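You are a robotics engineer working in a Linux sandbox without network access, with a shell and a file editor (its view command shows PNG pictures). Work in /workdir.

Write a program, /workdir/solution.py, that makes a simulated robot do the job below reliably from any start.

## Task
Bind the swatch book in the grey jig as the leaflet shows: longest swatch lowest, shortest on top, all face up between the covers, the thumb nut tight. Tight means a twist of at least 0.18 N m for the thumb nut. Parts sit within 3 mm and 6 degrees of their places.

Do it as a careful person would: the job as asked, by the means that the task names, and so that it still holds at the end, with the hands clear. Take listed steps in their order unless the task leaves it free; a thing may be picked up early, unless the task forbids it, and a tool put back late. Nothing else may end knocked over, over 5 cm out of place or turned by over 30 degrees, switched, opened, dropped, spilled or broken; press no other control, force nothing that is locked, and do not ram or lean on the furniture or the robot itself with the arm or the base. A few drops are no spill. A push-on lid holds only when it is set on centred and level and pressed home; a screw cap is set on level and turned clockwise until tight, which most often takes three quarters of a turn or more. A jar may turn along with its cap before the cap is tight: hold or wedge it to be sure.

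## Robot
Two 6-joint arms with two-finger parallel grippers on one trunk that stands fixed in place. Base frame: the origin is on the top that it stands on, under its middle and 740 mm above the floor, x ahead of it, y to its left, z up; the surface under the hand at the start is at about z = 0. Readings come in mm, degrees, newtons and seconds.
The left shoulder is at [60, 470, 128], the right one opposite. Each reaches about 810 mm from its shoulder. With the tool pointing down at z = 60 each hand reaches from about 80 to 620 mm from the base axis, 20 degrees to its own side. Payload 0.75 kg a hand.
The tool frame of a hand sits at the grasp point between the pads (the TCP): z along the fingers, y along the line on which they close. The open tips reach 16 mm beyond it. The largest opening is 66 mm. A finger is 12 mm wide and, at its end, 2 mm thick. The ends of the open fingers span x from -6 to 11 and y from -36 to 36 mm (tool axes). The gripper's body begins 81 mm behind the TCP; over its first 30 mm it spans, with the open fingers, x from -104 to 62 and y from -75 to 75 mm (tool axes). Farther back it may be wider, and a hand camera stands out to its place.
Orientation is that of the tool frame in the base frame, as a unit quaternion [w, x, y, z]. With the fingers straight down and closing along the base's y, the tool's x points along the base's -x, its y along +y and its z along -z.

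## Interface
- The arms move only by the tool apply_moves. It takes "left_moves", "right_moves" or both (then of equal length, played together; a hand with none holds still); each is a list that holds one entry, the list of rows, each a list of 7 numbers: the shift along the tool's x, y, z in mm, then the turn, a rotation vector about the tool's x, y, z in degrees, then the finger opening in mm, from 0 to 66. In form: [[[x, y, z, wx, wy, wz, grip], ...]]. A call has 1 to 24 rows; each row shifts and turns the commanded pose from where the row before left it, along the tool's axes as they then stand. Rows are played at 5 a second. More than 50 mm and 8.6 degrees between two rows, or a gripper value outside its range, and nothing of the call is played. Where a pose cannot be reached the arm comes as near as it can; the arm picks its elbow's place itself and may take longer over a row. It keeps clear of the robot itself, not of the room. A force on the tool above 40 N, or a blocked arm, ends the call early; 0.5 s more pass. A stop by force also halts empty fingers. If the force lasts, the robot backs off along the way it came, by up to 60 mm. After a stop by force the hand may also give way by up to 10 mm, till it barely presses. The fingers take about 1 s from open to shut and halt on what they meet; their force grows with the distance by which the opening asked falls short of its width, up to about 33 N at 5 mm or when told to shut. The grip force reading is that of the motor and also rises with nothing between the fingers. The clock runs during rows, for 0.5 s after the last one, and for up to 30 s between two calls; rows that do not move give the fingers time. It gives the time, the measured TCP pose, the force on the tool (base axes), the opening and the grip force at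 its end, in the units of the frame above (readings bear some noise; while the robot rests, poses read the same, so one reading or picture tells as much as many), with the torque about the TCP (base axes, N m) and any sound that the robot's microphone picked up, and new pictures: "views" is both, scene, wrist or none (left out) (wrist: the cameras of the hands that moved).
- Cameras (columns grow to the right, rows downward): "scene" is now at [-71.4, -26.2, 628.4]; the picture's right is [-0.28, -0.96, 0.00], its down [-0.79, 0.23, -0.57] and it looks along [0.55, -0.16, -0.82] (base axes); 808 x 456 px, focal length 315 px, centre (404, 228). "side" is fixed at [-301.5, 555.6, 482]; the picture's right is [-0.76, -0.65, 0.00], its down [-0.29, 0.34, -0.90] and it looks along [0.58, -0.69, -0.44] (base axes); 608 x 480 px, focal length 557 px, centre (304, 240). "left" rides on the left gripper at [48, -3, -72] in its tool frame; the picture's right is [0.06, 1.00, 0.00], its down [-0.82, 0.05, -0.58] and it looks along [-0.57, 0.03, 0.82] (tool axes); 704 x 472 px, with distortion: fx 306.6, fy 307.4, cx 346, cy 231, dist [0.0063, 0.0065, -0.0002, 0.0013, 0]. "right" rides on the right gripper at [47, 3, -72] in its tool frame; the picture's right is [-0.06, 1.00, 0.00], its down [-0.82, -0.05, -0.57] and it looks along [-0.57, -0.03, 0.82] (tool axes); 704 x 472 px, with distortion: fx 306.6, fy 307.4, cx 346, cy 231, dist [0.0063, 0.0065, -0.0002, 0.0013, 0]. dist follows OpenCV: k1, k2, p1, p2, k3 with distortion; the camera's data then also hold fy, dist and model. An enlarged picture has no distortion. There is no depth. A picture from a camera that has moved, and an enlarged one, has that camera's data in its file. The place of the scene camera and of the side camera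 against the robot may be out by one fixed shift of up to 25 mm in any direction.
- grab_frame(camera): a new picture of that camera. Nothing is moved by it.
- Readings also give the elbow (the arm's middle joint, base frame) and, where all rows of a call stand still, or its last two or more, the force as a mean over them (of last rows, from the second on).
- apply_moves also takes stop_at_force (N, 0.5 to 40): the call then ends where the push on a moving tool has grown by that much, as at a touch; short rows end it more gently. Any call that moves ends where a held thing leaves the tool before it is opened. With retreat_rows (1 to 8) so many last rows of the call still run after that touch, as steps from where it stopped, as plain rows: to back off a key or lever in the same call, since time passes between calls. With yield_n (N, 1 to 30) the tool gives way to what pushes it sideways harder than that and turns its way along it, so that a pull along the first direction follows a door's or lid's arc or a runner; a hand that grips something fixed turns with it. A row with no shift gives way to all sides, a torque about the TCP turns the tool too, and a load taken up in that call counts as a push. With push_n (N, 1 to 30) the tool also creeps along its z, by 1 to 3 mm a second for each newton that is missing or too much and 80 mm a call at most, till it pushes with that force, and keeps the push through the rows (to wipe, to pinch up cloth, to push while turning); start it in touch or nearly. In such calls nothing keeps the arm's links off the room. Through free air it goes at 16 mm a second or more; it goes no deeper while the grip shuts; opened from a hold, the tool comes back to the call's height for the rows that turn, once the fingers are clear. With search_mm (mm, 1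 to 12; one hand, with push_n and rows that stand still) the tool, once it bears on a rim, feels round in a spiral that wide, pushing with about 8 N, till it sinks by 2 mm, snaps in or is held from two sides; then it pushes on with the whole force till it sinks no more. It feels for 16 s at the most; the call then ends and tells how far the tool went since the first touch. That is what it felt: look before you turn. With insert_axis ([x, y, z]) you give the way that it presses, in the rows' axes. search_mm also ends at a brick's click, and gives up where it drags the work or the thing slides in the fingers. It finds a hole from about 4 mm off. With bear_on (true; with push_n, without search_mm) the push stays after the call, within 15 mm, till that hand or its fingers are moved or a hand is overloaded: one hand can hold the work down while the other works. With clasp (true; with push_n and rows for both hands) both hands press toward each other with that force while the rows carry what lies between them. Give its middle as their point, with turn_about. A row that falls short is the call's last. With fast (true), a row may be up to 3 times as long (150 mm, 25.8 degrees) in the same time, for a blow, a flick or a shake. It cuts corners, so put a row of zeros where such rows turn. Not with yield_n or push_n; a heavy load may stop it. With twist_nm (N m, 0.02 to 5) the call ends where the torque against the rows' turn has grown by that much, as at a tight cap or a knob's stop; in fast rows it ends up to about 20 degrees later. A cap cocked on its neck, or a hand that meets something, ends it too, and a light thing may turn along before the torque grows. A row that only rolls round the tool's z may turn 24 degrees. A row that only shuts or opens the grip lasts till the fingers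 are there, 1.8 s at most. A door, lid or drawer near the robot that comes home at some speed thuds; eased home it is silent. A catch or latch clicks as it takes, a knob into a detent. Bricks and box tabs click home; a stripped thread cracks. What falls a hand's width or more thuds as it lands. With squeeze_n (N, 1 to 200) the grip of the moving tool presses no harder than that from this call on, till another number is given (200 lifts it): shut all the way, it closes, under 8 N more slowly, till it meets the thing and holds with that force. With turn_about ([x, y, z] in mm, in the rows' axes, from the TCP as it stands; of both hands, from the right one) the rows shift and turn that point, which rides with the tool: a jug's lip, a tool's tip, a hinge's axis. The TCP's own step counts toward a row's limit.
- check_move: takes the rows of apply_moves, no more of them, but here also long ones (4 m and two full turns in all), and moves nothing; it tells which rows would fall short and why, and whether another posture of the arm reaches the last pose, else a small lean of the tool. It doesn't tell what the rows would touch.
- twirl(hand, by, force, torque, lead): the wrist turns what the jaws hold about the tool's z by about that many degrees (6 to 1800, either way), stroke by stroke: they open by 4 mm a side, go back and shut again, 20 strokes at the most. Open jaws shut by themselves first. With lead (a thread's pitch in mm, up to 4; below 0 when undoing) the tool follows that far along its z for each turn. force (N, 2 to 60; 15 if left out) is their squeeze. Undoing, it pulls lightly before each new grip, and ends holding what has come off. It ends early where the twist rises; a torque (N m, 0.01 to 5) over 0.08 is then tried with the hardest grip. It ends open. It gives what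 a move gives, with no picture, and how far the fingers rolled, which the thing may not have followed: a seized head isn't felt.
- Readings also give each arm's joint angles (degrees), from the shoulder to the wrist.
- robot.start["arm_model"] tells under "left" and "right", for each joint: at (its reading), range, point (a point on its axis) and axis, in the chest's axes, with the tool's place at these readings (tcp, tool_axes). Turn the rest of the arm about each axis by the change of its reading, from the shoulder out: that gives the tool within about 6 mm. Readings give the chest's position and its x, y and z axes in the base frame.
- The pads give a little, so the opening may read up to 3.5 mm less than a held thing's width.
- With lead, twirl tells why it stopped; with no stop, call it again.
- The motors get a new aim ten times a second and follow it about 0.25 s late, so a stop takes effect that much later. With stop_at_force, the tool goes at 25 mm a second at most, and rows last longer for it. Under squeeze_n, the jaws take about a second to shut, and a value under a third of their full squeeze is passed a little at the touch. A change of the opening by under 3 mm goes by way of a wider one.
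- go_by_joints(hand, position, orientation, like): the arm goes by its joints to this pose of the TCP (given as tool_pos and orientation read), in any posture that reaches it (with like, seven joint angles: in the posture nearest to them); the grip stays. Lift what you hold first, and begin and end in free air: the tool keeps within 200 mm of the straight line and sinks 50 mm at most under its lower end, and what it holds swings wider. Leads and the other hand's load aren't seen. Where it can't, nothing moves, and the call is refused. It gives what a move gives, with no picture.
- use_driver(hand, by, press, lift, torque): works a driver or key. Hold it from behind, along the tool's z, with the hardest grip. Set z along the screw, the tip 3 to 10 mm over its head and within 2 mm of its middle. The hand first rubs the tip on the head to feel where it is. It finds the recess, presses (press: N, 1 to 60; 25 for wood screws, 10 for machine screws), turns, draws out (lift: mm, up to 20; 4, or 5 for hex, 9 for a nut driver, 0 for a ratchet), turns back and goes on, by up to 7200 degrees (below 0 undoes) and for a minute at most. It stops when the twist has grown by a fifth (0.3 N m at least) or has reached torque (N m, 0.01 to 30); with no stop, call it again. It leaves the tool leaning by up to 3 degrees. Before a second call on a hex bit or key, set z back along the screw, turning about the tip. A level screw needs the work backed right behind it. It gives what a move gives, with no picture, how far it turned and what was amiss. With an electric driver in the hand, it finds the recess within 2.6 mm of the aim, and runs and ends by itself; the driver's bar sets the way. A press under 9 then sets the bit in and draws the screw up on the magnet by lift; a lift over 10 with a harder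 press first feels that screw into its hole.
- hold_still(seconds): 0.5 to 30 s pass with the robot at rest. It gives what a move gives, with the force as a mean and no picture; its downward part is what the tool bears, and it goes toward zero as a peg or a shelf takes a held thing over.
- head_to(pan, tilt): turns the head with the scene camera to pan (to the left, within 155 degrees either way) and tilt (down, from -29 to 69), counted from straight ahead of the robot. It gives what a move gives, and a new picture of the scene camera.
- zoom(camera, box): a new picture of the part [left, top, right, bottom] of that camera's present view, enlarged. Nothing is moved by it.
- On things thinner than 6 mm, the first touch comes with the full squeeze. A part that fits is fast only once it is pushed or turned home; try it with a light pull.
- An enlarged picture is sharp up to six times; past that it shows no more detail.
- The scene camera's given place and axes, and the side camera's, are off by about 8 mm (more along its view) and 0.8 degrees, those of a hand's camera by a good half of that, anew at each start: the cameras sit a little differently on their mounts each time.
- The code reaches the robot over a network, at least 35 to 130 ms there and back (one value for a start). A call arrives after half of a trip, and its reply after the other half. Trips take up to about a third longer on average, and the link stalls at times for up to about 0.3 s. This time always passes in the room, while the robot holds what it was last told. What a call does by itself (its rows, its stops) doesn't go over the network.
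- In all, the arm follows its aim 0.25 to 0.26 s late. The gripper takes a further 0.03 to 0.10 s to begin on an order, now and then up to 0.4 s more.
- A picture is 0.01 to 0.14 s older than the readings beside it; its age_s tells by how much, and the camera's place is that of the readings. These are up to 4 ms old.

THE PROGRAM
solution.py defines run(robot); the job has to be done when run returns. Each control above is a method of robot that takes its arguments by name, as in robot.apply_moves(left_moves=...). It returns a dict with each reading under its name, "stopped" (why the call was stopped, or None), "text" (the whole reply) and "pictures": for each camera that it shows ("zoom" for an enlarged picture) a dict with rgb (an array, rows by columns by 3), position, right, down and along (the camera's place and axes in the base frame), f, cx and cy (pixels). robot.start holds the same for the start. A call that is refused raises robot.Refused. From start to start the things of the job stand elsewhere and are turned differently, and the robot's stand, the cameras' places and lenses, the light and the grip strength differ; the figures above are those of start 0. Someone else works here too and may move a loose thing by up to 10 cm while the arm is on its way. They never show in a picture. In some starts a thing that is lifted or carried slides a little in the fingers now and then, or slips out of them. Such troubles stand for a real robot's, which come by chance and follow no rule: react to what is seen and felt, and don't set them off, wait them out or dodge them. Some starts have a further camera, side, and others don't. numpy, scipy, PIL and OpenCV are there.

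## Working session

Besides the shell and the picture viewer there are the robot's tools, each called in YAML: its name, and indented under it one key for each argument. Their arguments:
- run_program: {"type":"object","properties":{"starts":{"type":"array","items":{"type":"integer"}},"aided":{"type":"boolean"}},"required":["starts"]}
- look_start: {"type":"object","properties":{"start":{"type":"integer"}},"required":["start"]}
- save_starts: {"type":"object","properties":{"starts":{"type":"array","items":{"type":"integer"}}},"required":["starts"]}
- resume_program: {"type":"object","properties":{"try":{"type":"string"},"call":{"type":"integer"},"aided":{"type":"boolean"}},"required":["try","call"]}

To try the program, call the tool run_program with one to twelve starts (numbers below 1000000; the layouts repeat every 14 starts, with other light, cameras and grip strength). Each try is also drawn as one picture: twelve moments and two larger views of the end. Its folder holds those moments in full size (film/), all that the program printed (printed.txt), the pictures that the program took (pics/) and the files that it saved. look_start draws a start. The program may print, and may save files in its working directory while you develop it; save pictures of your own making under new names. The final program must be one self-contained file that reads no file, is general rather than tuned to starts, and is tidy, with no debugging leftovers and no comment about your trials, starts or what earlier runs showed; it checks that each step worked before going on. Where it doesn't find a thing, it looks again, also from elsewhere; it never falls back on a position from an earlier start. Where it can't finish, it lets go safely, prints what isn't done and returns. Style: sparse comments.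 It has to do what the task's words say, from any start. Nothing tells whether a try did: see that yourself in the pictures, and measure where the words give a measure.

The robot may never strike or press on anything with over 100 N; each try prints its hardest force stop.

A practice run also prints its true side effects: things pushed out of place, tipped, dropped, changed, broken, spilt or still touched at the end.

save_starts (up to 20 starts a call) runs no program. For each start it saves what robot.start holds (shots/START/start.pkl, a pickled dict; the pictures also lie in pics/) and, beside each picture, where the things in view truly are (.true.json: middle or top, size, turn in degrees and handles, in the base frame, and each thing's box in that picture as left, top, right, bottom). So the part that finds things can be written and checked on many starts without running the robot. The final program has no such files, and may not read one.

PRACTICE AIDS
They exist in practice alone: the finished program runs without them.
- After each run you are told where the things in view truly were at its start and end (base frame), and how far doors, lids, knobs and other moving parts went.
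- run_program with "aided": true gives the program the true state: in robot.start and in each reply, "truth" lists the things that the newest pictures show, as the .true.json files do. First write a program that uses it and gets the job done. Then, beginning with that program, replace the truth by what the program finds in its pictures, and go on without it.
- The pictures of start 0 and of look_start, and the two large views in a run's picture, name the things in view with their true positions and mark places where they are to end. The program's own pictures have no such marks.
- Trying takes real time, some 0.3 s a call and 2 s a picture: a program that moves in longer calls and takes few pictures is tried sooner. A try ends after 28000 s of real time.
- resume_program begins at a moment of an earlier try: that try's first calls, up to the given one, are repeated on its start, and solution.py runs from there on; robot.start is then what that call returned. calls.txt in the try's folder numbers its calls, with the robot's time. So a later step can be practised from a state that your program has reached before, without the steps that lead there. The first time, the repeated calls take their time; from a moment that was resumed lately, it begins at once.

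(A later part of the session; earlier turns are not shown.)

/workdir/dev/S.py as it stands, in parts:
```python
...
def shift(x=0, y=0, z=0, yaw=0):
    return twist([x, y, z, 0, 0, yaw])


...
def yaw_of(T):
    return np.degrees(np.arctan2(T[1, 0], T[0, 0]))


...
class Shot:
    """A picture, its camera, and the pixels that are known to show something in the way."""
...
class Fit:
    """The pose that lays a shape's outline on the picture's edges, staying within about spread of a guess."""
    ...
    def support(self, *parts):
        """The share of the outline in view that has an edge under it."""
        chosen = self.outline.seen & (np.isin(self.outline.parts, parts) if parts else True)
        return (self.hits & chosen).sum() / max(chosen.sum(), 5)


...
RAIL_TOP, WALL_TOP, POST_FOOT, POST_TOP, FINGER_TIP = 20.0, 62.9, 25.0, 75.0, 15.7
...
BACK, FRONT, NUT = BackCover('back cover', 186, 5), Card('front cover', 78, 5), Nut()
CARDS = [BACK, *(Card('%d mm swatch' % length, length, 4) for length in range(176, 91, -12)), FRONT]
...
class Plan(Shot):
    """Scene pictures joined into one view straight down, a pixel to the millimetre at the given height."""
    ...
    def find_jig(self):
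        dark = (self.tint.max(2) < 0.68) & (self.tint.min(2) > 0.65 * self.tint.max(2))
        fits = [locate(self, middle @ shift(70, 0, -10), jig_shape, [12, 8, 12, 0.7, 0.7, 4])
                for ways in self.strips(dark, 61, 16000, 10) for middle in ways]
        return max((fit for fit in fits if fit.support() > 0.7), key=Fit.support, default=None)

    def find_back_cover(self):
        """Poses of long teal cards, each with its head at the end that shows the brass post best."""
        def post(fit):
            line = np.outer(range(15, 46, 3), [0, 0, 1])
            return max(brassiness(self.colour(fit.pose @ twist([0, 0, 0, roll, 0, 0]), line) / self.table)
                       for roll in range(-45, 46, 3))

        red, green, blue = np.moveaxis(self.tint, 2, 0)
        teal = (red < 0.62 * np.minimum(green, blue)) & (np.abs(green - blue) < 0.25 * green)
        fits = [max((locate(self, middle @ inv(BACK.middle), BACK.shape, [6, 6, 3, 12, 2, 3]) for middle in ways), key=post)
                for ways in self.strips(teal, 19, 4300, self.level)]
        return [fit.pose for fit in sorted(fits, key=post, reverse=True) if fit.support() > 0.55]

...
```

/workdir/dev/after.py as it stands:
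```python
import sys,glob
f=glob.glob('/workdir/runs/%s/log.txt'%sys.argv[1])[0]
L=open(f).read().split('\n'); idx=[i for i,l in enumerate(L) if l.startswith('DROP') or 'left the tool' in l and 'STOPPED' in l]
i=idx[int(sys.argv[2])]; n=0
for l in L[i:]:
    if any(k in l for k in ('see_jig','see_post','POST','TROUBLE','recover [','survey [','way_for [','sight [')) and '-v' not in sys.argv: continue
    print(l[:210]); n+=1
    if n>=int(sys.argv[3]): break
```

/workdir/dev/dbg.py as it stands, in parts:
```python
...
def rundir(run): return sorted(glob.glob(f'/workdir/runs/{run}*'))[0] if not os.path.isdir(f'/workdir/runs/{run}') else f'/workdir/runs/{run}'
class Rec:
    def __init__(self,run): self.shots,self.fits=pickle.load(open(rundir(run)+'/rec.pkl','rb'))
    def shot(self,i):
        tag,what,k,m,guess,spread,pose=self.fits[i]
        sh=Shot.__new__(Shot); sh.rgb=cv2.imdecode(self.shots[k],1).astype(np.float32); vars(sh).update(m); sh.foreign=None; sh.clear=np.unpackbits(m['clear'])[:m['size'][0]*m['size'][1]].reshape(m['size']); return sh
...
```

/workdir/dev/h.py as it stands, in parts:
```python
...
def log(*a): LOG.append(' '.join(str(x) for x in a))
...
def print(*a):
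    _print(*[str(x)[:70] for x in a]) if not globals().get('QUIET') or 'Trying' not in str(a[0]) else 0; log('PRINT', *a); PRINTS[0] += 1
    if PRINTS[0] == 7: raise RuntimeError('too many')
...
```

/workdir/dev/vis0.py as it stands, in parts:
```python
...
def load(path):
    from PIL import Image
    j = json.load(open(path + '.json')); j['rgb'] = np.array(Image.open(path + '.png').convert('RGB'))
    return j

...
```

View /workdir/pics/n.png

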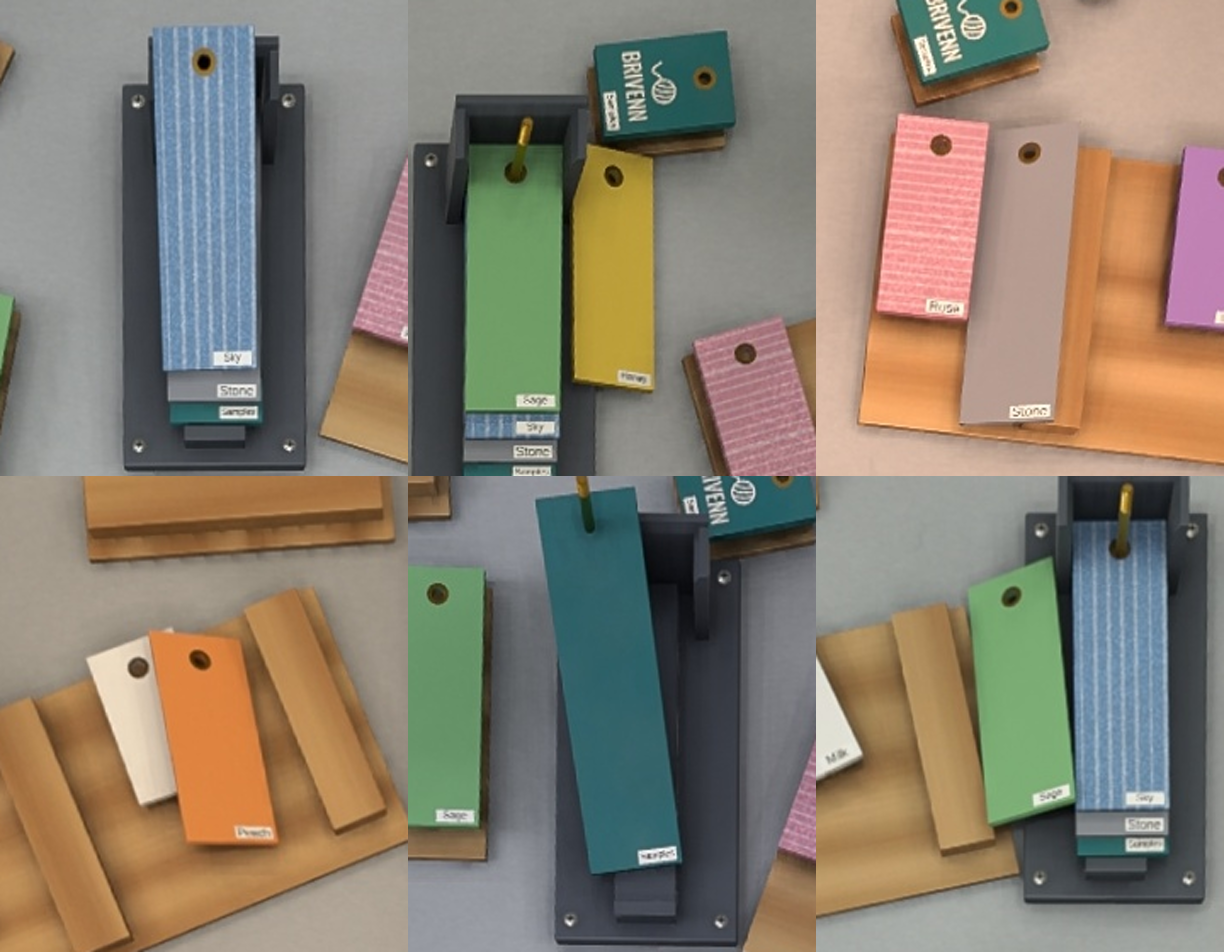

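View /workdir/pics/m.png

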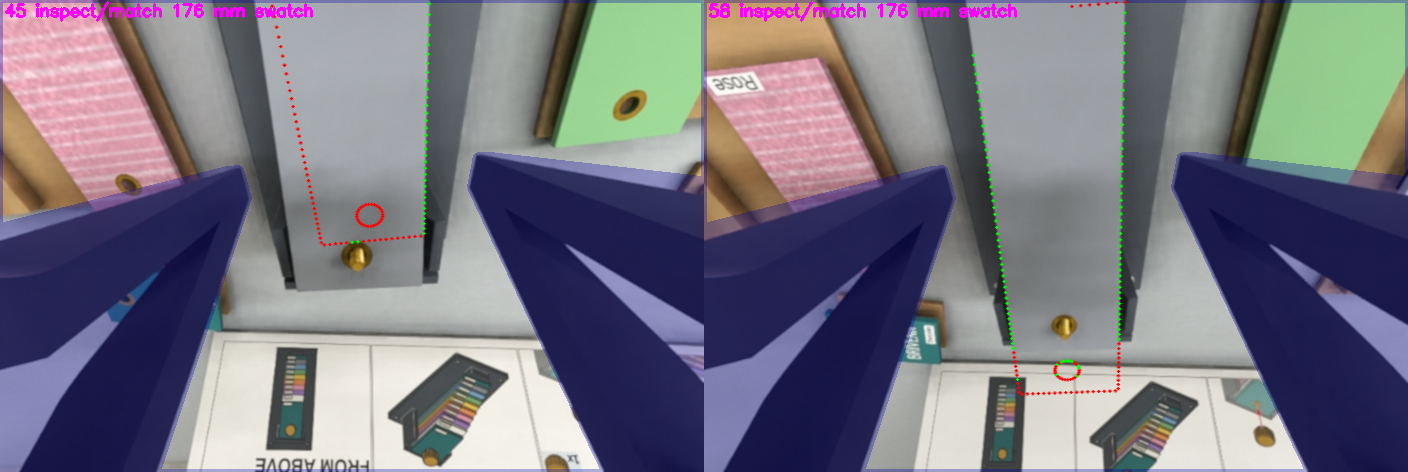

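```bash
cd /workdir/dev; grep -n "^add\|IN JIG\|^PRINT\|^DROP" ../runs/039_start0/log.txt | tail -48 | cut -c1-150 | awk 'NR<=26'; echo; grep -n "^add\|IN JIG\|^PRINT\|^DROP\|PUT" ../runs/039_start5/log.txt | tail -30 | cut -c1-150 | head -24; python3 after.py 039_start4 -1 12;  python3 after.py 039_start9 -1 14 -v
```

```text
326:   IN JIG [-1.7  0.  38.2  0.1 -0.4  0.6] want z 37.510000000000005 post [-0.9 -0.2]
327:add ['140 mm swatch'] call 497 t 712
344:DROP 140 mm swatch in move/move at [  36.6 -289.2   96.1   -0.9   -0.2   14.5] call 515
348:PRINT Trying again: the right hand met something: fake slip
388:   IN JIG [-1.7  0.1 42.6 -0.  -0.4  0.1] want z 41.68000000000001 post [-1.2  0.2]
389:add ['128 mm swatch'] call 576 t 823
400:DROP 128 mm swatch in move/move at [-248.2   39.    21.6   -0.     0.2   81.4] call 597
403:PRINT Trying again: the left hand met something: fake slip
446:   IN JIG [ 0.   0.3 46.7  0.  -0.3  0.1] want z 45.85000000000001 post [-0.1  0.7]
447:add ['116 mm swatch'] call 662 t 951
461:DROP 116 mm swatch in move/move at [ -86.5 -131.7   95.5   -0.3   -0.1   19.6] call 680
463:PRINT Trying again: the right hand met something: fake slip
500:   IN JIG [-0.5  0.4 50.8  0.1 -0.3 -0.2] want z 50.02000000000001 post [-0.1  0.3]
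501:add ['104 mm swatch'] call 731 t 1046
517:DROP 104 mm swatch in move/move at [ 3.3  1.  94.9 -0.7 -0.2  0.1] call 750
521:PRINT Trying again: the right hand met something: fake slip
534:PRINT Trying again: this is not the 104 mm swatch
571:   IN JIG [-0.2  0.1 54.8  0.1 -0.3 -0.1] want z 54.19000000000001 post [-0.2  0.3]
572:add ['92 mm swatch'] call 810 t 1166
583:PRINT Trying again: the right hand cannot reach there
603:DROP 92 mm swatch in move/move at [ 0.6 -1.2 98.5  0.2  0.2 -0.2] call 847
607:PRINT Trying again: the right hand met something: fake slip
654:   IN JIG [-1.2  0.7 64.  -0.1 -0.9  0.2] want z 58.360000000000014 post [-0.6  0.1]
681:   IN JIG [-1.4 -0.1 64.1 -0.3 -0.1 -0.6] want z 58.360000000000014 post [-1.2  0.3]
708:   IN JIG [-1.   0.9 64.1 -0.1 -1.   0.1] want z 58.360000000000014 post [-0.6  0.1]
728:   IN JIG [-0.6  0.2 64.1  0.  -1.   0.3] want z 58.360000000000014 post [0.3 0.1]

7:add ['back cover'] call 14 t 39
23:DROP back cover in move/move at [ 65.4 177.6  94.8  -0.2   1.3  70.2] call 36
27:PRINT Trying again: the left hand met something: fake slip
52:   PUT [-3.9  0.2 60.4  0.5 -0.4  0.2] post [0. 0.]
64:   IN JIG [ 1.1  0.1 26.1  0.1 -0.2 -0.2] want z 25.0 post [0. 0.]
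65:add ['176 mm swatch'] call 92 t 163
82:DROP 176 mm swatch in hover/rec at [ 1.   0.6 87.  -0.8  0.9 -0.3] call 112
86:PRINT Trying again: the 176 mm swatch has slipped out
111:PRINT Trying again: the 176 mm swatch is not in the jig
127:PRINT Trying again: this is not the 176 mm swatch
140:PRINT Trying again: this is not the 176 mm swatch
153:PRINT Trying again: this is not the 176 mm swatch
181:   PUT [ 0.2  0.5 72.1  1.7 -0.5  0.1] post [ 1.7 -0.1]
202:   IN JIG [-1.6  0.9 34.   0.   0.1 -0.1] want z 29.17 post [-0.5  0.7]
222:   IN JIG [-1.1 -0.6 34.1 -0.   0.  -0.1] want z 29.17 post [-3.2 -0.9]
249:   IN JIG [-1.4  0.6 34.1  0.1  0.1  0.3] want z 29.17 post [-3.5  0.4]
276:   IN JIG [-1.5  0.9 34.1  0.   0.  -0.3] want z 29.17 post [-0.2  0.7]
283:PRINT Trying again: the 176 mm swatch does not lie square
292:   IN JIG [-1.2  0.8 34.1  0.1  0.   0.1] want z 29.17 post [-0.2  0.8]
309:   IN JIG [-0.2 -0.1 34.2  0.  -0.  -0.3] want z 29.17 post [ 0.2 -0.2]
329:   IN JIG [-1.6  0.4 34.1 -0.   0.   0.1] want z 29.17 post [-0.1  0.3]
346:   IN JIG [-0.1  0.1 34.2  0.1 -0.   0.1] want z 29.17 post [-3.  -0.2]
353:PRINT Trying again: the 176 mm swatch does not lie square
382:PRINT ^^^^^^^^^^^^^^^^^^^^^^^^^^
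DROP 128 mm swatch in move/move at [-42.7 115.4  93.5   1.2  -0.3   6.8] call 417
    mv travel/goto miss [-44.  109.4  -3.8] F [-2.7, 5.8, -1.0] w 0.1 part [-42.7 115.4  93.5   1.2  -0.3   6.8]
PRINT Trying again: the left hand met something: fake slip
   TRUE [('orange swatch', [257.0, 133.0, 22.0], -81.0, 24)]
   MAP 7 118@299,136,10 105@307,-371,-2 117@314,-202,-2 80@452,-267,-80
   way left (20, 0) True
  #135 look_for/match 128 mm swatch [296.9 186.4  28.   -1.1   2.4   5.5] d [-8.3 34.   6.8 -0.9  2.5 -4.5] sup [0.15, 0.32, 0.12, 1.0]
  #136 look_for/match 128 mm swatch [293.3 184.9  33.2 -11.1   4.4   7.4] d [-12.1  33.1  12.  -10.7   5.4  -2.6] sup [0.24, 0.67, 1.0]
PRINT Trying again: the 128 mm swatch is not where it was
   TRUE [('orange swatch', [257.0, 133.0, 22.0], -81.0, 24)]
   MAP 8 118@299,136,10 117@315,-202,-4 105@307,-371,-2 80@453,-267,-80
   way right (0, 0) True
DROP back cover in move/move at [ 1.9  1.5 97.8  0.2 -0.8  0.9] call 36
    mv travel/goto miss [ 4.3  0.5 -1. ] F [-1.3, 1.0, -0.6] w 0.1 part [ 1.9  1.5 97.8  0.2 -0.8  0.9]
TROUBLE in hover the left hand met something: fake slip
TROUBLE in put_in the left hand met something: fake slip
PRINT Trying again: the left hand met something: fake slip
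recover [] call 36 t 87
survey [] call 37 t 89
   TRUE [('back cover', [304.0, 66.0, 72.0], -82.0, 16)]
   MAP 2 93@388,254,0 129@392,426,0 141@385,169,0 105@264,-249,-18 177@293,-170,-20 141@235,-329,-20 117@321,-90,-18 166@390,340,-2 78@454,-34,-80
way_for ['back cover'] call 44 t 96
   way left (0, 0) True
sight ['left', 'back cover'] call 46 t 105
  #22 sight/see_jig jig_shape [375.8  47.6   0.7   0.1  -0.   -0.4] d [ 0.1 -0.2  0.3  0.1 -0.   0. ] sup [0.59, 0.64]
  #23 sight/see_jig jig_shape [375.7  47.6   0.8   0.1  -0.1  -0.4] d [ 0.  -0.1  0.4  0.1 -0.1  0.1] sup [0.59, 0.64]
```

```bash
cd /workdir/runs; for s in 0 4 13; do grep -n -B7 "PRINT.*cannot reach" 039_start$s/log.txt | grep -v "see_jig\|POST\|see_post" | cut -c1-190; done | head -30; ls 039_start1/pics | head -12; python3 -c "
import json; d=json.load(open('039_start1/pics/'+sorted(f for f in __import__('os').listdir('039_start1/pics') if 'zoom' in f and f.endswith('json') and 'true' not in f)[0])); print(d)"; cat ../dev/dbg.py
```

```text
580-  #223 look_for/match 92 mm swatch [287.3 138.4  22.    1.2   0.6  24. ] d [-5.7  2.5  1.   1.3  0.4 -0. ] sup [1.0, 1.0, 1.0, 1.0]
581-seize ['right', '92 mm swatch'] call 815 t 1176
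582-TROUBLE in seize the right hand cannot reach there
583:PRINT Trying again: the right hand cannot reach there
179-hover ['left'] call 228 t 397
180-  #76 see_held/match 164 mm swatch [375.6 -37.6  98.3  -0.4  -1.4   1.8] d [-5.4 -2.8  8.1 -1.  -1.7  1.4] sup [0.95, 0.56, 0.0, 0.57]
181-  #77 see_held/match 164 mm swatch [376.5 -37.3  98.2  -2.   -1.4   1.7] d [-4.5 -2.5  8.  -2.6 -1.7  1.3] sup [0.96, 0.22, 0.0, 0.39]
182-  #78 hover/see_held 164 mm swatch [376.5 -37.3  98.2  -1.7  -1.4   1.8] d [-4.6 -2.6  8.  -2.3 -1.7  1.4] sup [0.95, 0.67, 0.0, 0.57]
183-  #79 see_held/match 164 mm swatch [380.6 -33.4  99.8 -19.2  -1.8   1.5] d [ -0.4   1.3   9.6 -19.8  -2.1   1.1] sup [0.93, 1.0, 0.0, 1.0]
184-TROUBLE in hover the left hand cannot reach there
185-TROUBLE in put_in the left hand cannot reach there
186:PRINT Trying again: the left hand cannot reach there
262-  #111 look_for/match 152 mm swatch [368.2  14.5   9.1  -2.2   5.8   4.9] d [  8.9  -1.8 -11.9  -1.8   5.9  -1.1] sup [1.0, 0.21, 0.0, 0.57]
263-  #112 look_for/match 152 mm swatch [363.   15.2  14.7  -8.9   4.1   5.3] d [ 3.8 -0.6 -6.2 -8.7  4.5 -0.7] sup [0.94, 0.37, 1.0, 0.93]
264-  #113 add/look_for 152 mm swatch [363.7  15.5  13.8 -13.5   4.9   5.4] d [  4.6  -0.4  -7.1 -13.3   5.6  -0.6] sup [1.0, 0.79, 1.0, 1.0]
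265-seize ['right', '152 mm swatch'] call 327 t 588
266-TROUBLE in seize the right hand cannot reach there
267:PRINT Trying again: the right hand cannot reach there
--
364-  #150 look_for/match 152 mm swatch [383.8  14.7  -3.2   1.1   0.5   7. ] d [ 23.5  -3.  -24.2   1.1   0.4  -1. ] sup [0.96, 0.17, 0.12, 0.39]
365-  #151 look_for/match 152 mm swatch [383.7  14.7  -2.4   0.5   0.9   7.1] d [ 23.4  -3.  -23.3   0.5   0.9  -0.9] sup [0.96, 0.11, 0.12, 0.57]
366-  #152 add/look_for 152 mm swatch [383.9  14.7  -3.3   0.8   0.5   7. ] d [ 23.5  -3.  -24.2   0.8   0.4  -1. ] sup [0.96, 0.17, 0.12, 0.39]
367-  #153 look_for/match 152 mm swatch [367.6  15.4  14.  -28.4  -0.6   7.2] d [  7.5  -0.1  -6.9 -28.4   1.4  -0.7] sup [1.0, 1.0, 0.0, 1.0]
368-seize ['right', '152 mm swatch'] call 455 t 800
369-TROUBLE in seize the right hand cannot reach there
370:PRINT Trying again: the right hand cannot reach there
000_left.json
000_left.png
000_right.json
000_right.png
000_scene.json
000_scene.png
000_side.json
000_side.png
002_left.json
002_left.png
005_right.json
005_right.png
{'position': [-63.0, -0.1, 633.5], 'right': [-0.0011, -1.0, 0.0], 'down': [-0.788, 0.0009, -0.6156], 'along': [0.6156, -0.0007, -0.788], 'f': 660.7, 'cx': 38.2, 'cy': 35.0, 'age_s': 0.022}
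import sys,pickle,json,glob,os,time; sys.path.insert(0,'/workdir/dev')
from S import *
np.set_printoptions(precision=2,suppress=True,linewidth=200)
def tool_of(r,n):
    w,x,y,z=r[n+'_orientation']; return frame(Rotation.from_quat([x,y,z,w]).as_matrix(),r[n+'_tool_pos'])
def overlay(fits,sc=1,crop=None,label=''):
    fits=fits if isinstance(fits,(list,tuple)) else [fits]
    sh=fits[0].shot; im=sh.rgb.copy(); im[sh.clear==0]=im[sh.clear==0]*.7+[0,0,50]
    im=cv2.resize(im.clip(0,255).astype(np.uint8),None,fx=sc,fy=sc,interpolation=cv2.INTER_CUBIC)
    for f in fits:
        for u,h in zip(sh.pixels(f.pose,f.outline.points),f.hits):
            if np.abs(u).max()<4000: cv2.circle(im,tuple(int(round(((x+.5)*sc-.5)*16)) for x in u),16,(0,255,0) if h else (255,0,0),-1,cv2.LINE_AA,4)
    if crop: im=im[int(crop[1]*sc):int(crop[3]*sc),int(crop[0]*sc):int(crop[2]*sc)].copy()
    cv2.putText(im,label,(4,16),0,.55,(255,0,255),2)
    return im
def sheet(ims,cols,out='/workdir/pics/m.png',width=1560):
    h=max(i.shape[0] for i in ims); w=max(i.shape[1] for i in ims); rows=-(-len(ims)//cols)
    W=np.zeros((rows*h,cols*w,3),np.uint8)
    for k,i in enumerate(ims): W[k//cols*h:k//cols*h+i.shape[0],k%cols*w:k%cols*w+i.shape[1]]=i
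    if W.shape[1]>width: W=cv2.resize(W,None,fx=width/W.shape[1],fy=width/W.shape[1],interpolation=cv2.INTER_AREA)
    cv2.imwrite(out,W[...,::-1])
def starts(): return sorted(map(int,os.listdir('/workdir/shots')))
def start(s): return pickle.load(open(f'/workdir/shots/{s}/start.pkl','rb'))
def truth(s):
    T={}
    for f in glob.glob(f'/workdir/shots/{s}/pics/*.true.json'):
        j=json.load(open(f)); j=j if isinstance(j,list) else j.get('things',j)
        for t in j: T.setdefault(t['name'],t)
    return T
def recs(run):
    out=[]
    for tag,rgb,v,poses in pickle.load(open(f'/workdir/runs/{run}/rec.pkl','rb')):
        sh=Shot.__new__(Shot); vars(sh).update(v); sh.foreign=None; sh.rgb=rgb.astype(np.float32); out.append((tag,sh,poses))
    return out
def raw(sh,label='',crop=None,sc=1):
    im=sh.rgb.astype(np.uint8)
    if crop: im=im[crop[1]:crop[3],crop[0]:crop[2]]
    im=cv2.resize(im,None,fx=sc,fy=sc,interpolation=cv2.INTER_CUBIC).copy(); cv2.putText(im,label,(4,16),0,.55,(255,0,255),2); return im

def rundir(run): return sorted(glob.glob(f'/workdir/runs/{run}*'))[0] if not os.path.isdir(f'/workdir/runs/{run}') else f'/workdir/runs/{run}'
class Rec:
    def __init__(self,run): self.shots,self.fits=pickle.load(open(rundir(run)+'/rec.pkl','rb'))
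    def shot(self,i):
        tag,what,k,m,guess,spread,pose=self.fits[i]
        sh=Shot.__new__(Shot); sh.rgb=cv2.imdecode(self.shots[k],1).astype(np.float32); vars(sh).update(m); sh.foreign=None; sh.clear=np.unpackbits(m['clear'])[:m['size'][0]*m['size'][1]].reshape(m['size']); return sh
    def shape(self,i):
        w=self.fits[i][1]
        return {p.name:p.shape for p in CARDS+[NUT]}.get(w) or globals().get(w) or finger_shape(66)
    def show(self,i,sc=1,crop=None):
        tag,what,k,m,guess,spread,pose=self.fits[i]
        f=Fit(self.shot(i),pose,self.shape(i),[0]*6); return overlay(f,sc,crop,f'{i} {tag} {what}')
```

```bash
cd /workdir/dev; nproc; cat > plans.py <<'E'
from dbg import *
from multiprocessing import Pool
def build(d):
    calls=[l.split() for l in open(d+'/calls.txt')]
    heads=[int(c[0]) for c in calls if c[-1]=='head_to']; out=[]; lift=None
    for h in heads:
        shots=[]
        for k in range(1,5):
            f=glob.glob(d+'/pics/%03d_*.png'%(h+k))
            if not f: break
            p=json.load(open(f[0][:-3]+'json')); p['rgb']=cv2.imread(f[0])[...,::-1]; shots.append(Shot(p))
        if len(shots)<4: continue
        if lift is None:
            fit=Plan(shots).find_jig(); jig,lift=shift(*fit.pose[:2,3],0,yaw_of(fit.pose)),-fit.pose[2,3]
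        for s in shots: s.pose[2,3]+=lift
        pl=Plan(shots); out.append((pl.rgb.clip(0,255).round().astype(np.uint8),pl.clear,pl.pose,pl.f,pl.centre,jig))
    pickle.dump(out,open(d+'/plans.pkl','wb')); return len(out)
def load(run):
    out=[]
    for rgb,clear,pose,f,centre,jig in pickle.load(open(rundir(run)+'/plans.pkl','rb')):
        p=Plan.__new__(Plan); p.rgb=rgb.astype(np.float32); p.clear,p.pose,p.f,p.centre,p.dist,p.foreign,p.level=clear,pose,f,centre,[0]*5,None,RAIL_TOP
        p.table=np.median(p.rgb[p.clear>0],axis=0); p.tint=cv2.GaussianBlur(p.rgb/p.table,(0,0),1); p.jig=jig; out.append(p)
    return out
if __name__=='__main__':
    cv2.setNumThreads(1)
    with Pool(4) as P: print(P.map(build,[d for a in sys.argv[1:] for d in sorted(glob.glob('/workdir/runs/%s_*'%a))]))
E
ls ../runs/039_start1/pics | sed -n 13,24p; time OMP_NUM_THREADS=1 python3 plans.py 037 038 039
```

```text
2
007_right.json
007_right.png
010_scene.json
010_scene.png
011_zoom.json
011_zoom.png
012_zoom.json
012_zoom.png
013_zoom.json
013_zoom.png
014_zoom.json
014_zoom.png
[1, 1, 1, 0, 1, 1, 0, 1, 1, 1, 1, 1, 1, 1, 1, 1, 1, 1, 0, 1, 0, 1, 1, 1, 1, 0, 1, 1, 3, 3, 1, 3, 1, 2, 0, 2]
real	2m44.437s
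user	5m4.329s
sys	0m11.765s
```

```bash
cd /workdir/dev; cat > plans.py <<'E'
from dbg import *
import re
def make(rgb,eye):
    p=Plan.__new__(Plan); p.level=RAIL_TOP
    Shot.__init__(p,{'rgb':rgb,'position':eye,'f':eye[2]-RAIL_TOP,'right':[0,-1,0],'down':[-1,0,0],'along':[0,0,-1],'cx':660-eye[1]+.5,'cy':660-eye[0]+.5})
    p.clear&=cv2.erode((rgb.max(2)>3).astype(np.uint8),np.ones((3,3)))|cv2.morphologyEx((rgb.max(2)>3).astype(np.uint8),cv2.MORPH_CLOSE,np.ones((41,41)))
    p.table=np.median(p.rgb[p.clear>0],axis=0); p.tint=cv2.GaussianBlur(p.rgb/p.table,(0,0),1); return p
def build(d):
    r=Rec(d.split('/')[-1]); i=max((i for i,f in enumerate(r.fits) if 'find_jig' in f[0]),key=lambda i:Fit(r.shot(i),r.fits[i][6],jig_shape,[0]*6).support())
    sh=r.shot(i); pose=r.fits[i][6]; eye=sh.pose[:3,3]-[0,0,pose[2,3]]; jig=shift(*pose[:2,3],0,yaw_of(pose))
    j=[i for i,f in enumerate(r.fits) if 'find_back' in f[0]][0]
    cases=[(BACK.name,'first',r.shot(j).rgb.clip(0,255).astype(np.uint8),None)]
    part=true=None; height=0; fresh=False
    for l in open(d+'/log.txt'):
        if l.startswith('add ['): part=l.split("'")[1]; height=[p.name for p in CARDS+[NUT]].index(part)
        if l.startswith('DROP'): fresh=2; dropped=part
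        if l.startswith('   TRUE'): true=eval(l[8:])
        if l.startswith('   MAP') and fresh and dropped==part:
            fresh-=1; cases.append((part,l.split()[1],cv2.imread(d+'/plan%02d.jpg'%int(l.split()[1]))[...,::-1].copy(),true))
    pickle.dump((eye,jig,cases),open(d+'/plans.pkl','wb')); return len(cases)
def cases(*runs):
    for a in runs:
        for f in sorted(glob.glob('/workdir/runs/%s*/plans.pkl'%a)):
            eye,jig,cs=pickle.load(open(f,'rb'))
            for part,tag,rgb,true in cs: yield f.split('/')[-2],tag,{p.name:p for p in CARDS+[NUT]}[part],(lambda rgb=rgb,eye=eye:make(rgb,eye)),jig,true
if __name__=='__main__':
    print([build(d) for a in sys.argv[1:] for d in sorted(glob.glob('/workdir/runs/%s_*'%a))])
E
time python3 plans.py 037 038 039; df -h /workdir | tail -1
```

```text
[1, 1, 1, 1, 1, 1, 1, 1, 1, 1, 1, 1, 1, 1, 1, 1, 1, 1, 1, 1, 1, 1, 1, 1, 11, 5, 5, 6, 6, 4, 7, 4, 8, 4, 6, 3]
/dev/vda        252G   12G   71G  14% /
real	0m31.543s
user	0m22.417s
sys	0m3.042s
```

```bash
cd /workdir/dev && python3 build.py final && wc -l ../solution.py src/*.py && cat src/a_geom.py src/b_vision.py
```

```text
  1356 ../solution.py
    72 src/a_geom.py
   205 src/b_vision.py
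   177 src/c_things.py
   208 src/d_arm.py
   113 src/e_survey.py
   128 src/f_hand.py
   453 src/g_job.py
  2712 total
"""Binds the swatch book: back cover into the jig, swatches from the longest up, front cover, thumb nut."""
import copy
from contextlib import suppress
from itertools import product

import cv2
import numpy as np
from scipy.spatial.transform import Rotation


class Trouble(Exception):
    """A step that did not work out."""


# Poses are 4x4 matrices, lengths are in mm and angles in degrees.

def frame(R=np.eye(3), p=(0, 0, 0)):
    T = np.eye(4)
    T[:3, :3], T[:3, 3] = R, p
    return T


def turn(vector):
    return Rotation.from_rotvec(np.asarray(vector, float), degrees=True).as_matrix()


def twist(step):
    return frame(turn(step[3:]), step[:3])


def untwist(T):
    return np.r_[T[:3, 3], Rotation.from_matrix(T[:3, :3]).as_rotvec(degrees=True)]


def shift(x=0, y=0, z=0, yaw=0):
    return twist([x, y, z, 0, 0, yaw])


def inv(T):
    return frame(T[:3, :3].T, -T[:3, :3].T @ T[:3, 3])


def act(T, points):
    return np.asarray(points, float) @ T[:3, :3].T + T[:3, 3]


def norm(v):
    return np.linalg.norm(v, axis=-1)


def unit(v):
    return v / np.maximum(norm(v), 1e-9)[..., None]


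def square(M):
    u, _, vt = np.linalg.svd(M)
    return u @ vt


def yaw_of(T):
    return np.degrees(np.arctan2(T[1, 0], T[0, 0]))


def tilt_of(T):
    return np.degrees(np.arccos(np.clip(T[2, 2], -1, 1)))


def levelled(T):
    return frame(turn(unit(np.cross(T[:3, 2], [0, 0, 1])) * tilt_of(T)) @ T[:3, :3], T[:3, 3])


DOWN = frame(np.diag([-1.0, 1.0, -1.0]))


class Shot:
    """A picture, its camera, and the pixels that are known to show something in the way."""

    def __init__(self, picture, pose=None):
        axes = np.column_stack([picture['right'], picture['down'], picture['along']])
        self.pose = frame(square(axes), picture['position']) if pose is None else pose
        self.rgb = picture['rgb'].astype(np.float32)
        self.f = np.array([picture['f'], picture.get('fy', picture['f'])])
        self.centre = np.array([picture['cx'], picture['cy']]) - 0.5
        self.dist = picture.get('dist', [0] * 5)
        self.clear = np.zeros(self.rgb.shape[:2], np.uint8)
        self.clear[3:-3, 3:-3] = 1
        self.foreign = None

    def project(self, points):
        """Pixels of points given in the camera's frame."""
        depth = np.maximum(points[..., 2], 1e-2)
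        x, y = np.clip(points[..., 0] / depth, -4, 4), np.clip(points[..., 1] / depth, -4, 4)
        k1, k2, p1, p2, _ = self.dist
        r2 = x * x + y * y
        k = 1 + r2 * (k1 + r2 * k2)
        return np.stack([x * k + 2 * p1 * x * y + p2 * (r2 + 2 * x * x),
                         y * k + 2 * p2 * x * y + p1 * (r2 + 2 * y * y)], -1) * self.f + self.centre

    def pixels(self, T, points):
        return self.project(act(inv(self.pose) @ T, points))

    def hide(self, T, points, margin=3):
        hull = cv2.convexHull(np.round(self.pixels(T, points)).astype(np.int32))
        cv2.fillConvexPoly(self.clear, hull, 0)
        cv2.polylines(self.clear, [hull], True, 0, 2 * margin + 1)

    def shows(self, uv):
        return sample(self.clear, uv, cv2.INTER_NEAREST) > 0

    def colour(self, T, points):
        uv = self.pixels(T, points)
        uv = uv[self.shows(uv)]
        return np.median(sample(self.rgb, uv), axis=0) if len(uv) else np.zeros(3)

    def vivid(self):
        """A copy in which hue counts for much more than brightness, so that shadows fade."""
        shot, grey = copy.copy(self), self.rgb.mean(2, keepdims=True)
        shot.rgb = 100 + 0.3 * grey + 3 * cv2.GaussianBlur(self.rgb - grey, (0, 0), 0.7)
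        return shot

    def keyed(self, T, points, shades=()):
        """A copy that rates each pixel from 0 to 1 by how foreign it is to the colours common at these points."""
        shot, uv = copy.copy(self), self.pixels(T, points)
        uv = uv[self.shows(uv)]
        if len(uv) > 50:
            smooth = cv2.GaussianBlur(self.rgb, (0, 0), 0.8)
            cv2.setRNGSeed(0)
            _, labels, centres = cv2.kmeans(sample(smooth, uv), 10, None, (cv2.TERM_CRITERIA_MAX_ITER, 12, 0), 1,
                                            cv2.KMEANS_PP_CENTERS)
            common = centres[np.bincount(labels[:, 0], minlength=10) > 0.025 * len(uv)]
            common = [*common, *(shade * min(common, key=norm) for shade in shades)]
            apart = np.min([((smooth - c) ** 2).sum(2) - 0.75 * ((smooth - c) @ unit(c)) ** 2 for c in common], axis=0)
            shot.foreign = (apart / (apart + 15 ** 2)).astype(np.float32)
        return shot


def sample(image, uv, method=cv2.INTER_LINEAR):
    grid = uv.reshape(len(uv), -1, 2).astype(np.float32)
    return cv2.remap(image, grid, None, method).reshape(uv.shape[:-1] + image.shape[2:])


# A shape maps the eye's place to points on its outline, their tangents and the part each belongs to.
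# Outlines run anticlockwise round the material.

def trace(corners, spacing):
    """Evenly spaced points and tangents along a polyline."""
    corners = np.asarray(corners, float)
    legs = np.diff(corners, axis=0)
    marks = np.r_[0, np.cumsum(norm(legs))]
    count = max(int(marks[-1] / spacing), 1)
    run = (np.arange(count) + 0.5) * marks[-1] / count
    leg = np.searchsorted(marks, run) - 1
    return corners[leg] + unit(legs[leg]) * (run - marks[leg])[:, None], unit(legs[leg])


def block(xs, ys, zs):
    return np.array([[x, y, z] for x in xs for y in ys for z in zs], float)


def circle(radius, z, count=32):
    angle = np.arange(count) * 2 * np.pi / count
    return np.c_[radius * np.cos(angle), radius * np.sin(angle), np.full(count, z)]


def silhouette(solids, eye, spacing):
    """The outline of a union of convex solids seen from above."""
    def flat(points):
        return ((points[:, :2] - eye[:2]) / np.maximum(eye[2] - points[:, 2:], 1)).astype(np.float32)

    hulls = [s[cv2.convexHull(flat(s), returnPoints=False)[:, 0]] for s in solids]
    pieces = []
    for index, hull in enumerate(hulls):
        points, tangents = trace(np.vstack([hull, hull[:1]]), spacing)
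        free = np.ones(len(points), bool)
        for other in hulls[:index] + hulls[index + 1:]:
            free &= [cv2.pointPolygonTest(flat(other), tuple(map(float, p)), True) < -0.005 for p in flat(points)]
        pieces.append((points[free], tangents[free], np.full(free.sum(), index)))
    return tuple(np.concatenate(column) for column in zip(*pieces))


class Outline:
    """A shape at a pose as one shot sees it, with how its edges move when the pose changes."""

    def __init__(self, shot, T, shape):
        self.to_camera = inv(shot.pose) @ T
        self.points, tangents, self.parts = shape(inv(self.to_camera)[:3, 3])
        self.uv = shot.pixels(T, self.points)
        self.along = unit(shot.pixels(T, self.points + 0.1 * tangents) - self.uv)
        self.out = np.c_[-self.along[:, 1], self.along[:, 0]]
        self.scale = shot.f[0] / np.maximum(act(self.to_camera, self.points)[:, 2], 20)
        self.slopes = np.stack([((shot.pixels(T @ twist(0.05 * e), self.points) - self.uv) * self.out).sum(1) / 0.05
                                for e in np.eye(6)], 1)
        self.seen = shot.shows(self.uv)


def contrast(inside, outside, seen):
    """How well an outline parts one even colour from its surroundings."""
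    if inside.ndim == 2:
        return outside - inside
    own = ((inside * seen[..., None]).sum(1, keepdims=True) / (seen.sum(1)[:, None, None] + 1e-3)).astype(np.float32)
    near, far = norm(inside - own), norm(outside - own)
    return far / (far + 20) - near / (near + 20)


def crispness(inside, outside, seen):
    """How sharply the colour changes across an outline. Brightness counts little, so shadows do not."""
    change = norm((inside - outside) @ np.float32([[0.35, 1, 0], [0.35, -1, 1], [0.35, 0, -1]]))
    return change / (change + 25)


def search(shot, T, shape, spread, gaps=(5, 4, 3, 2, 1.4, 1), count=2500, rate=contrast, pinned=False):
    """Evolves poses round T toward the best rated one, comparing the picture at ever smaller gaps from the outline.
    If pinned, the height varies along the line of sight, so that the origin keeps its place in the picture."""
    rng, spread = np.random.default_rng(0), np.array(spread, float) + 1e-3
    outline, eye, basis = Outline(shot, T, shape), act(inv(T), shot.pose[:3, 3]), np.eye(6)
    basis[2, :2] = pinned * eye[:2] / eye[2]
    rows = outline.slopes[outline.seen] @ basis.T / outline.scale[outline.seen, None]
    if len(rows) < 10:
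        return T
    steps = rng.normal(size=(2 * count, 6)) * spread
    for gap in gaps:
        image = cv2.GaussianBlur(shot.rgb if shot.foreign is None else shot.foreign, (0, 0),
                                 0.35 * gap * np.median(outline.scale[outline.seen]))
        turned = np.einsum('hij,pj->hpi', turn(steps[:, 3:]), outline.points, optimize=True) + (steps @ basis)[:, None, :3]
        uv, reach = shot.project(act(outline.to_camera, turned)), outline.out * (gap * outline.scale)[:, None]
        seen = shot.shows(uv - reach) & shot.shows(uv + reach)
        rating = rate(sample(image, uv - reach), sample(image, uv + reach), seen)
        merit = (rating * seen).sum(1) / (seen.sum(1) + 0.15 * seen.shape[1])
        best = steps[np.argsort(0.004 * ((steps / spread) ** 2).sum(1) - merit)[:50]]
        scatter = np.linalg.inv(rows.T @ rows / len(rows) / (0.25 * gap) ** 2 + np.diag(4 / spread ** 2))
        steps = np.vstack([best, best[rng.integers(50, size=count)] + rng.multivariate_normal([0] * 6, scatter, count)])
    return T @ twist(best[0] @ basis)


def edge_offsets(shot, outline, reach):
    """How far outward the picture's edge lies from each outline point, in pixels, and whether there is one."""
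    across = np.arange(-reach - 3, reach + 3.1, 0.5)
    line = outline.uv[:, None] + across[:, None] * outline.out[:, None]
    colours = np.mean([sample(shot.rgb, line + k * outline.along[:, None]) for k in (-1.5, -0.5, 0.5, 1.5)], axis=0)
    strength = np.zeros(colours.shape[:2])
    strength[:, 2:-2] = norm(colours[:, 4:] + colours[:, 3:-1] - colours[:, 1:-3] - colours[:, :-4]) / 2
    peak = (strength >= np.roll(strength, 1, 1)) & (strength > np.roll(strength, -1, 1)) & (np.abs(across) <= reach)
    rank = peak * np.sqrt(strength) * np.exp(-0.5 * (across / reach) ** 2)
    if shot.foreign is not None:
        foreign = sample(shot.foreign, line)
        rank[:, 5:-5] *= 0.1 + np.maximum(foreign[:, 10:] - foreign[:, :-10], 0)
    rows, at = np.arange(len(line)), np.clip(rank.argmax(1), 1, len(across) - 2)
    before, top, after = (strength[rows, at + k] for k in (-1, 0, 1))
    offsets = across[at] + 0.25 * (before - after) / np.minimum(before - 2 * top + after, -1e-6)
    return offsets, peak[rows, at] & (top > 7) & shot.shows(line[rows, at])


class Fit:
    """The pose that lays a shape's outline on the picture's edges, staying within about spread of a guess."""

    def __init__(self, shot, guess, shape, spread, start=None):
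        stiffness = np.diag(1 / (np.array(spread, float) + 1e-3) ** 2)
        self.shot, self.pose = shot, guess if start is None else start
        for reach in (5, 3, 2) if shot.foreign is None else (9, 5, 3, 2):
            self.outline = outline = Outline(shot, self.pose, shape)
            offsets, found = edge_offsets(shot, outline, reach)
            J, drift, step = outline.slopes, untwist(inv(guess) @ self.pose), np.zeros(6)
            for cut in np.geomspace(reach + 1, 1.2, 6):
                weight = found * np.clip(1 - ((offsets - J @ step) / cut) ** 2, 0, 1) ** 2
                step = np.linalg.solve(J.T @ (weight[:, None] * J) + stiffness,
                                       J.T @ (weight * offsets) - stiffness @ drift)
            self.pose = self.pose @ twist(step)
        self.offsets, self.hits = offsets - J @ step, weight > 0.1

    def support(self, *parts):
        """The share of the outline in view that has an edge under it."""
        chosen = self.outline.seen & (np.isin(self.outline.parts, parts) if parts else True)
        return (self.hits & chosen).sum() / max(chosen.sum(), 5)


def locate(shot, guess, shape, spread, **options):
    return Fit(shot, guess, shape, spread, search(shot, guess, shape, spread, **options))
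```

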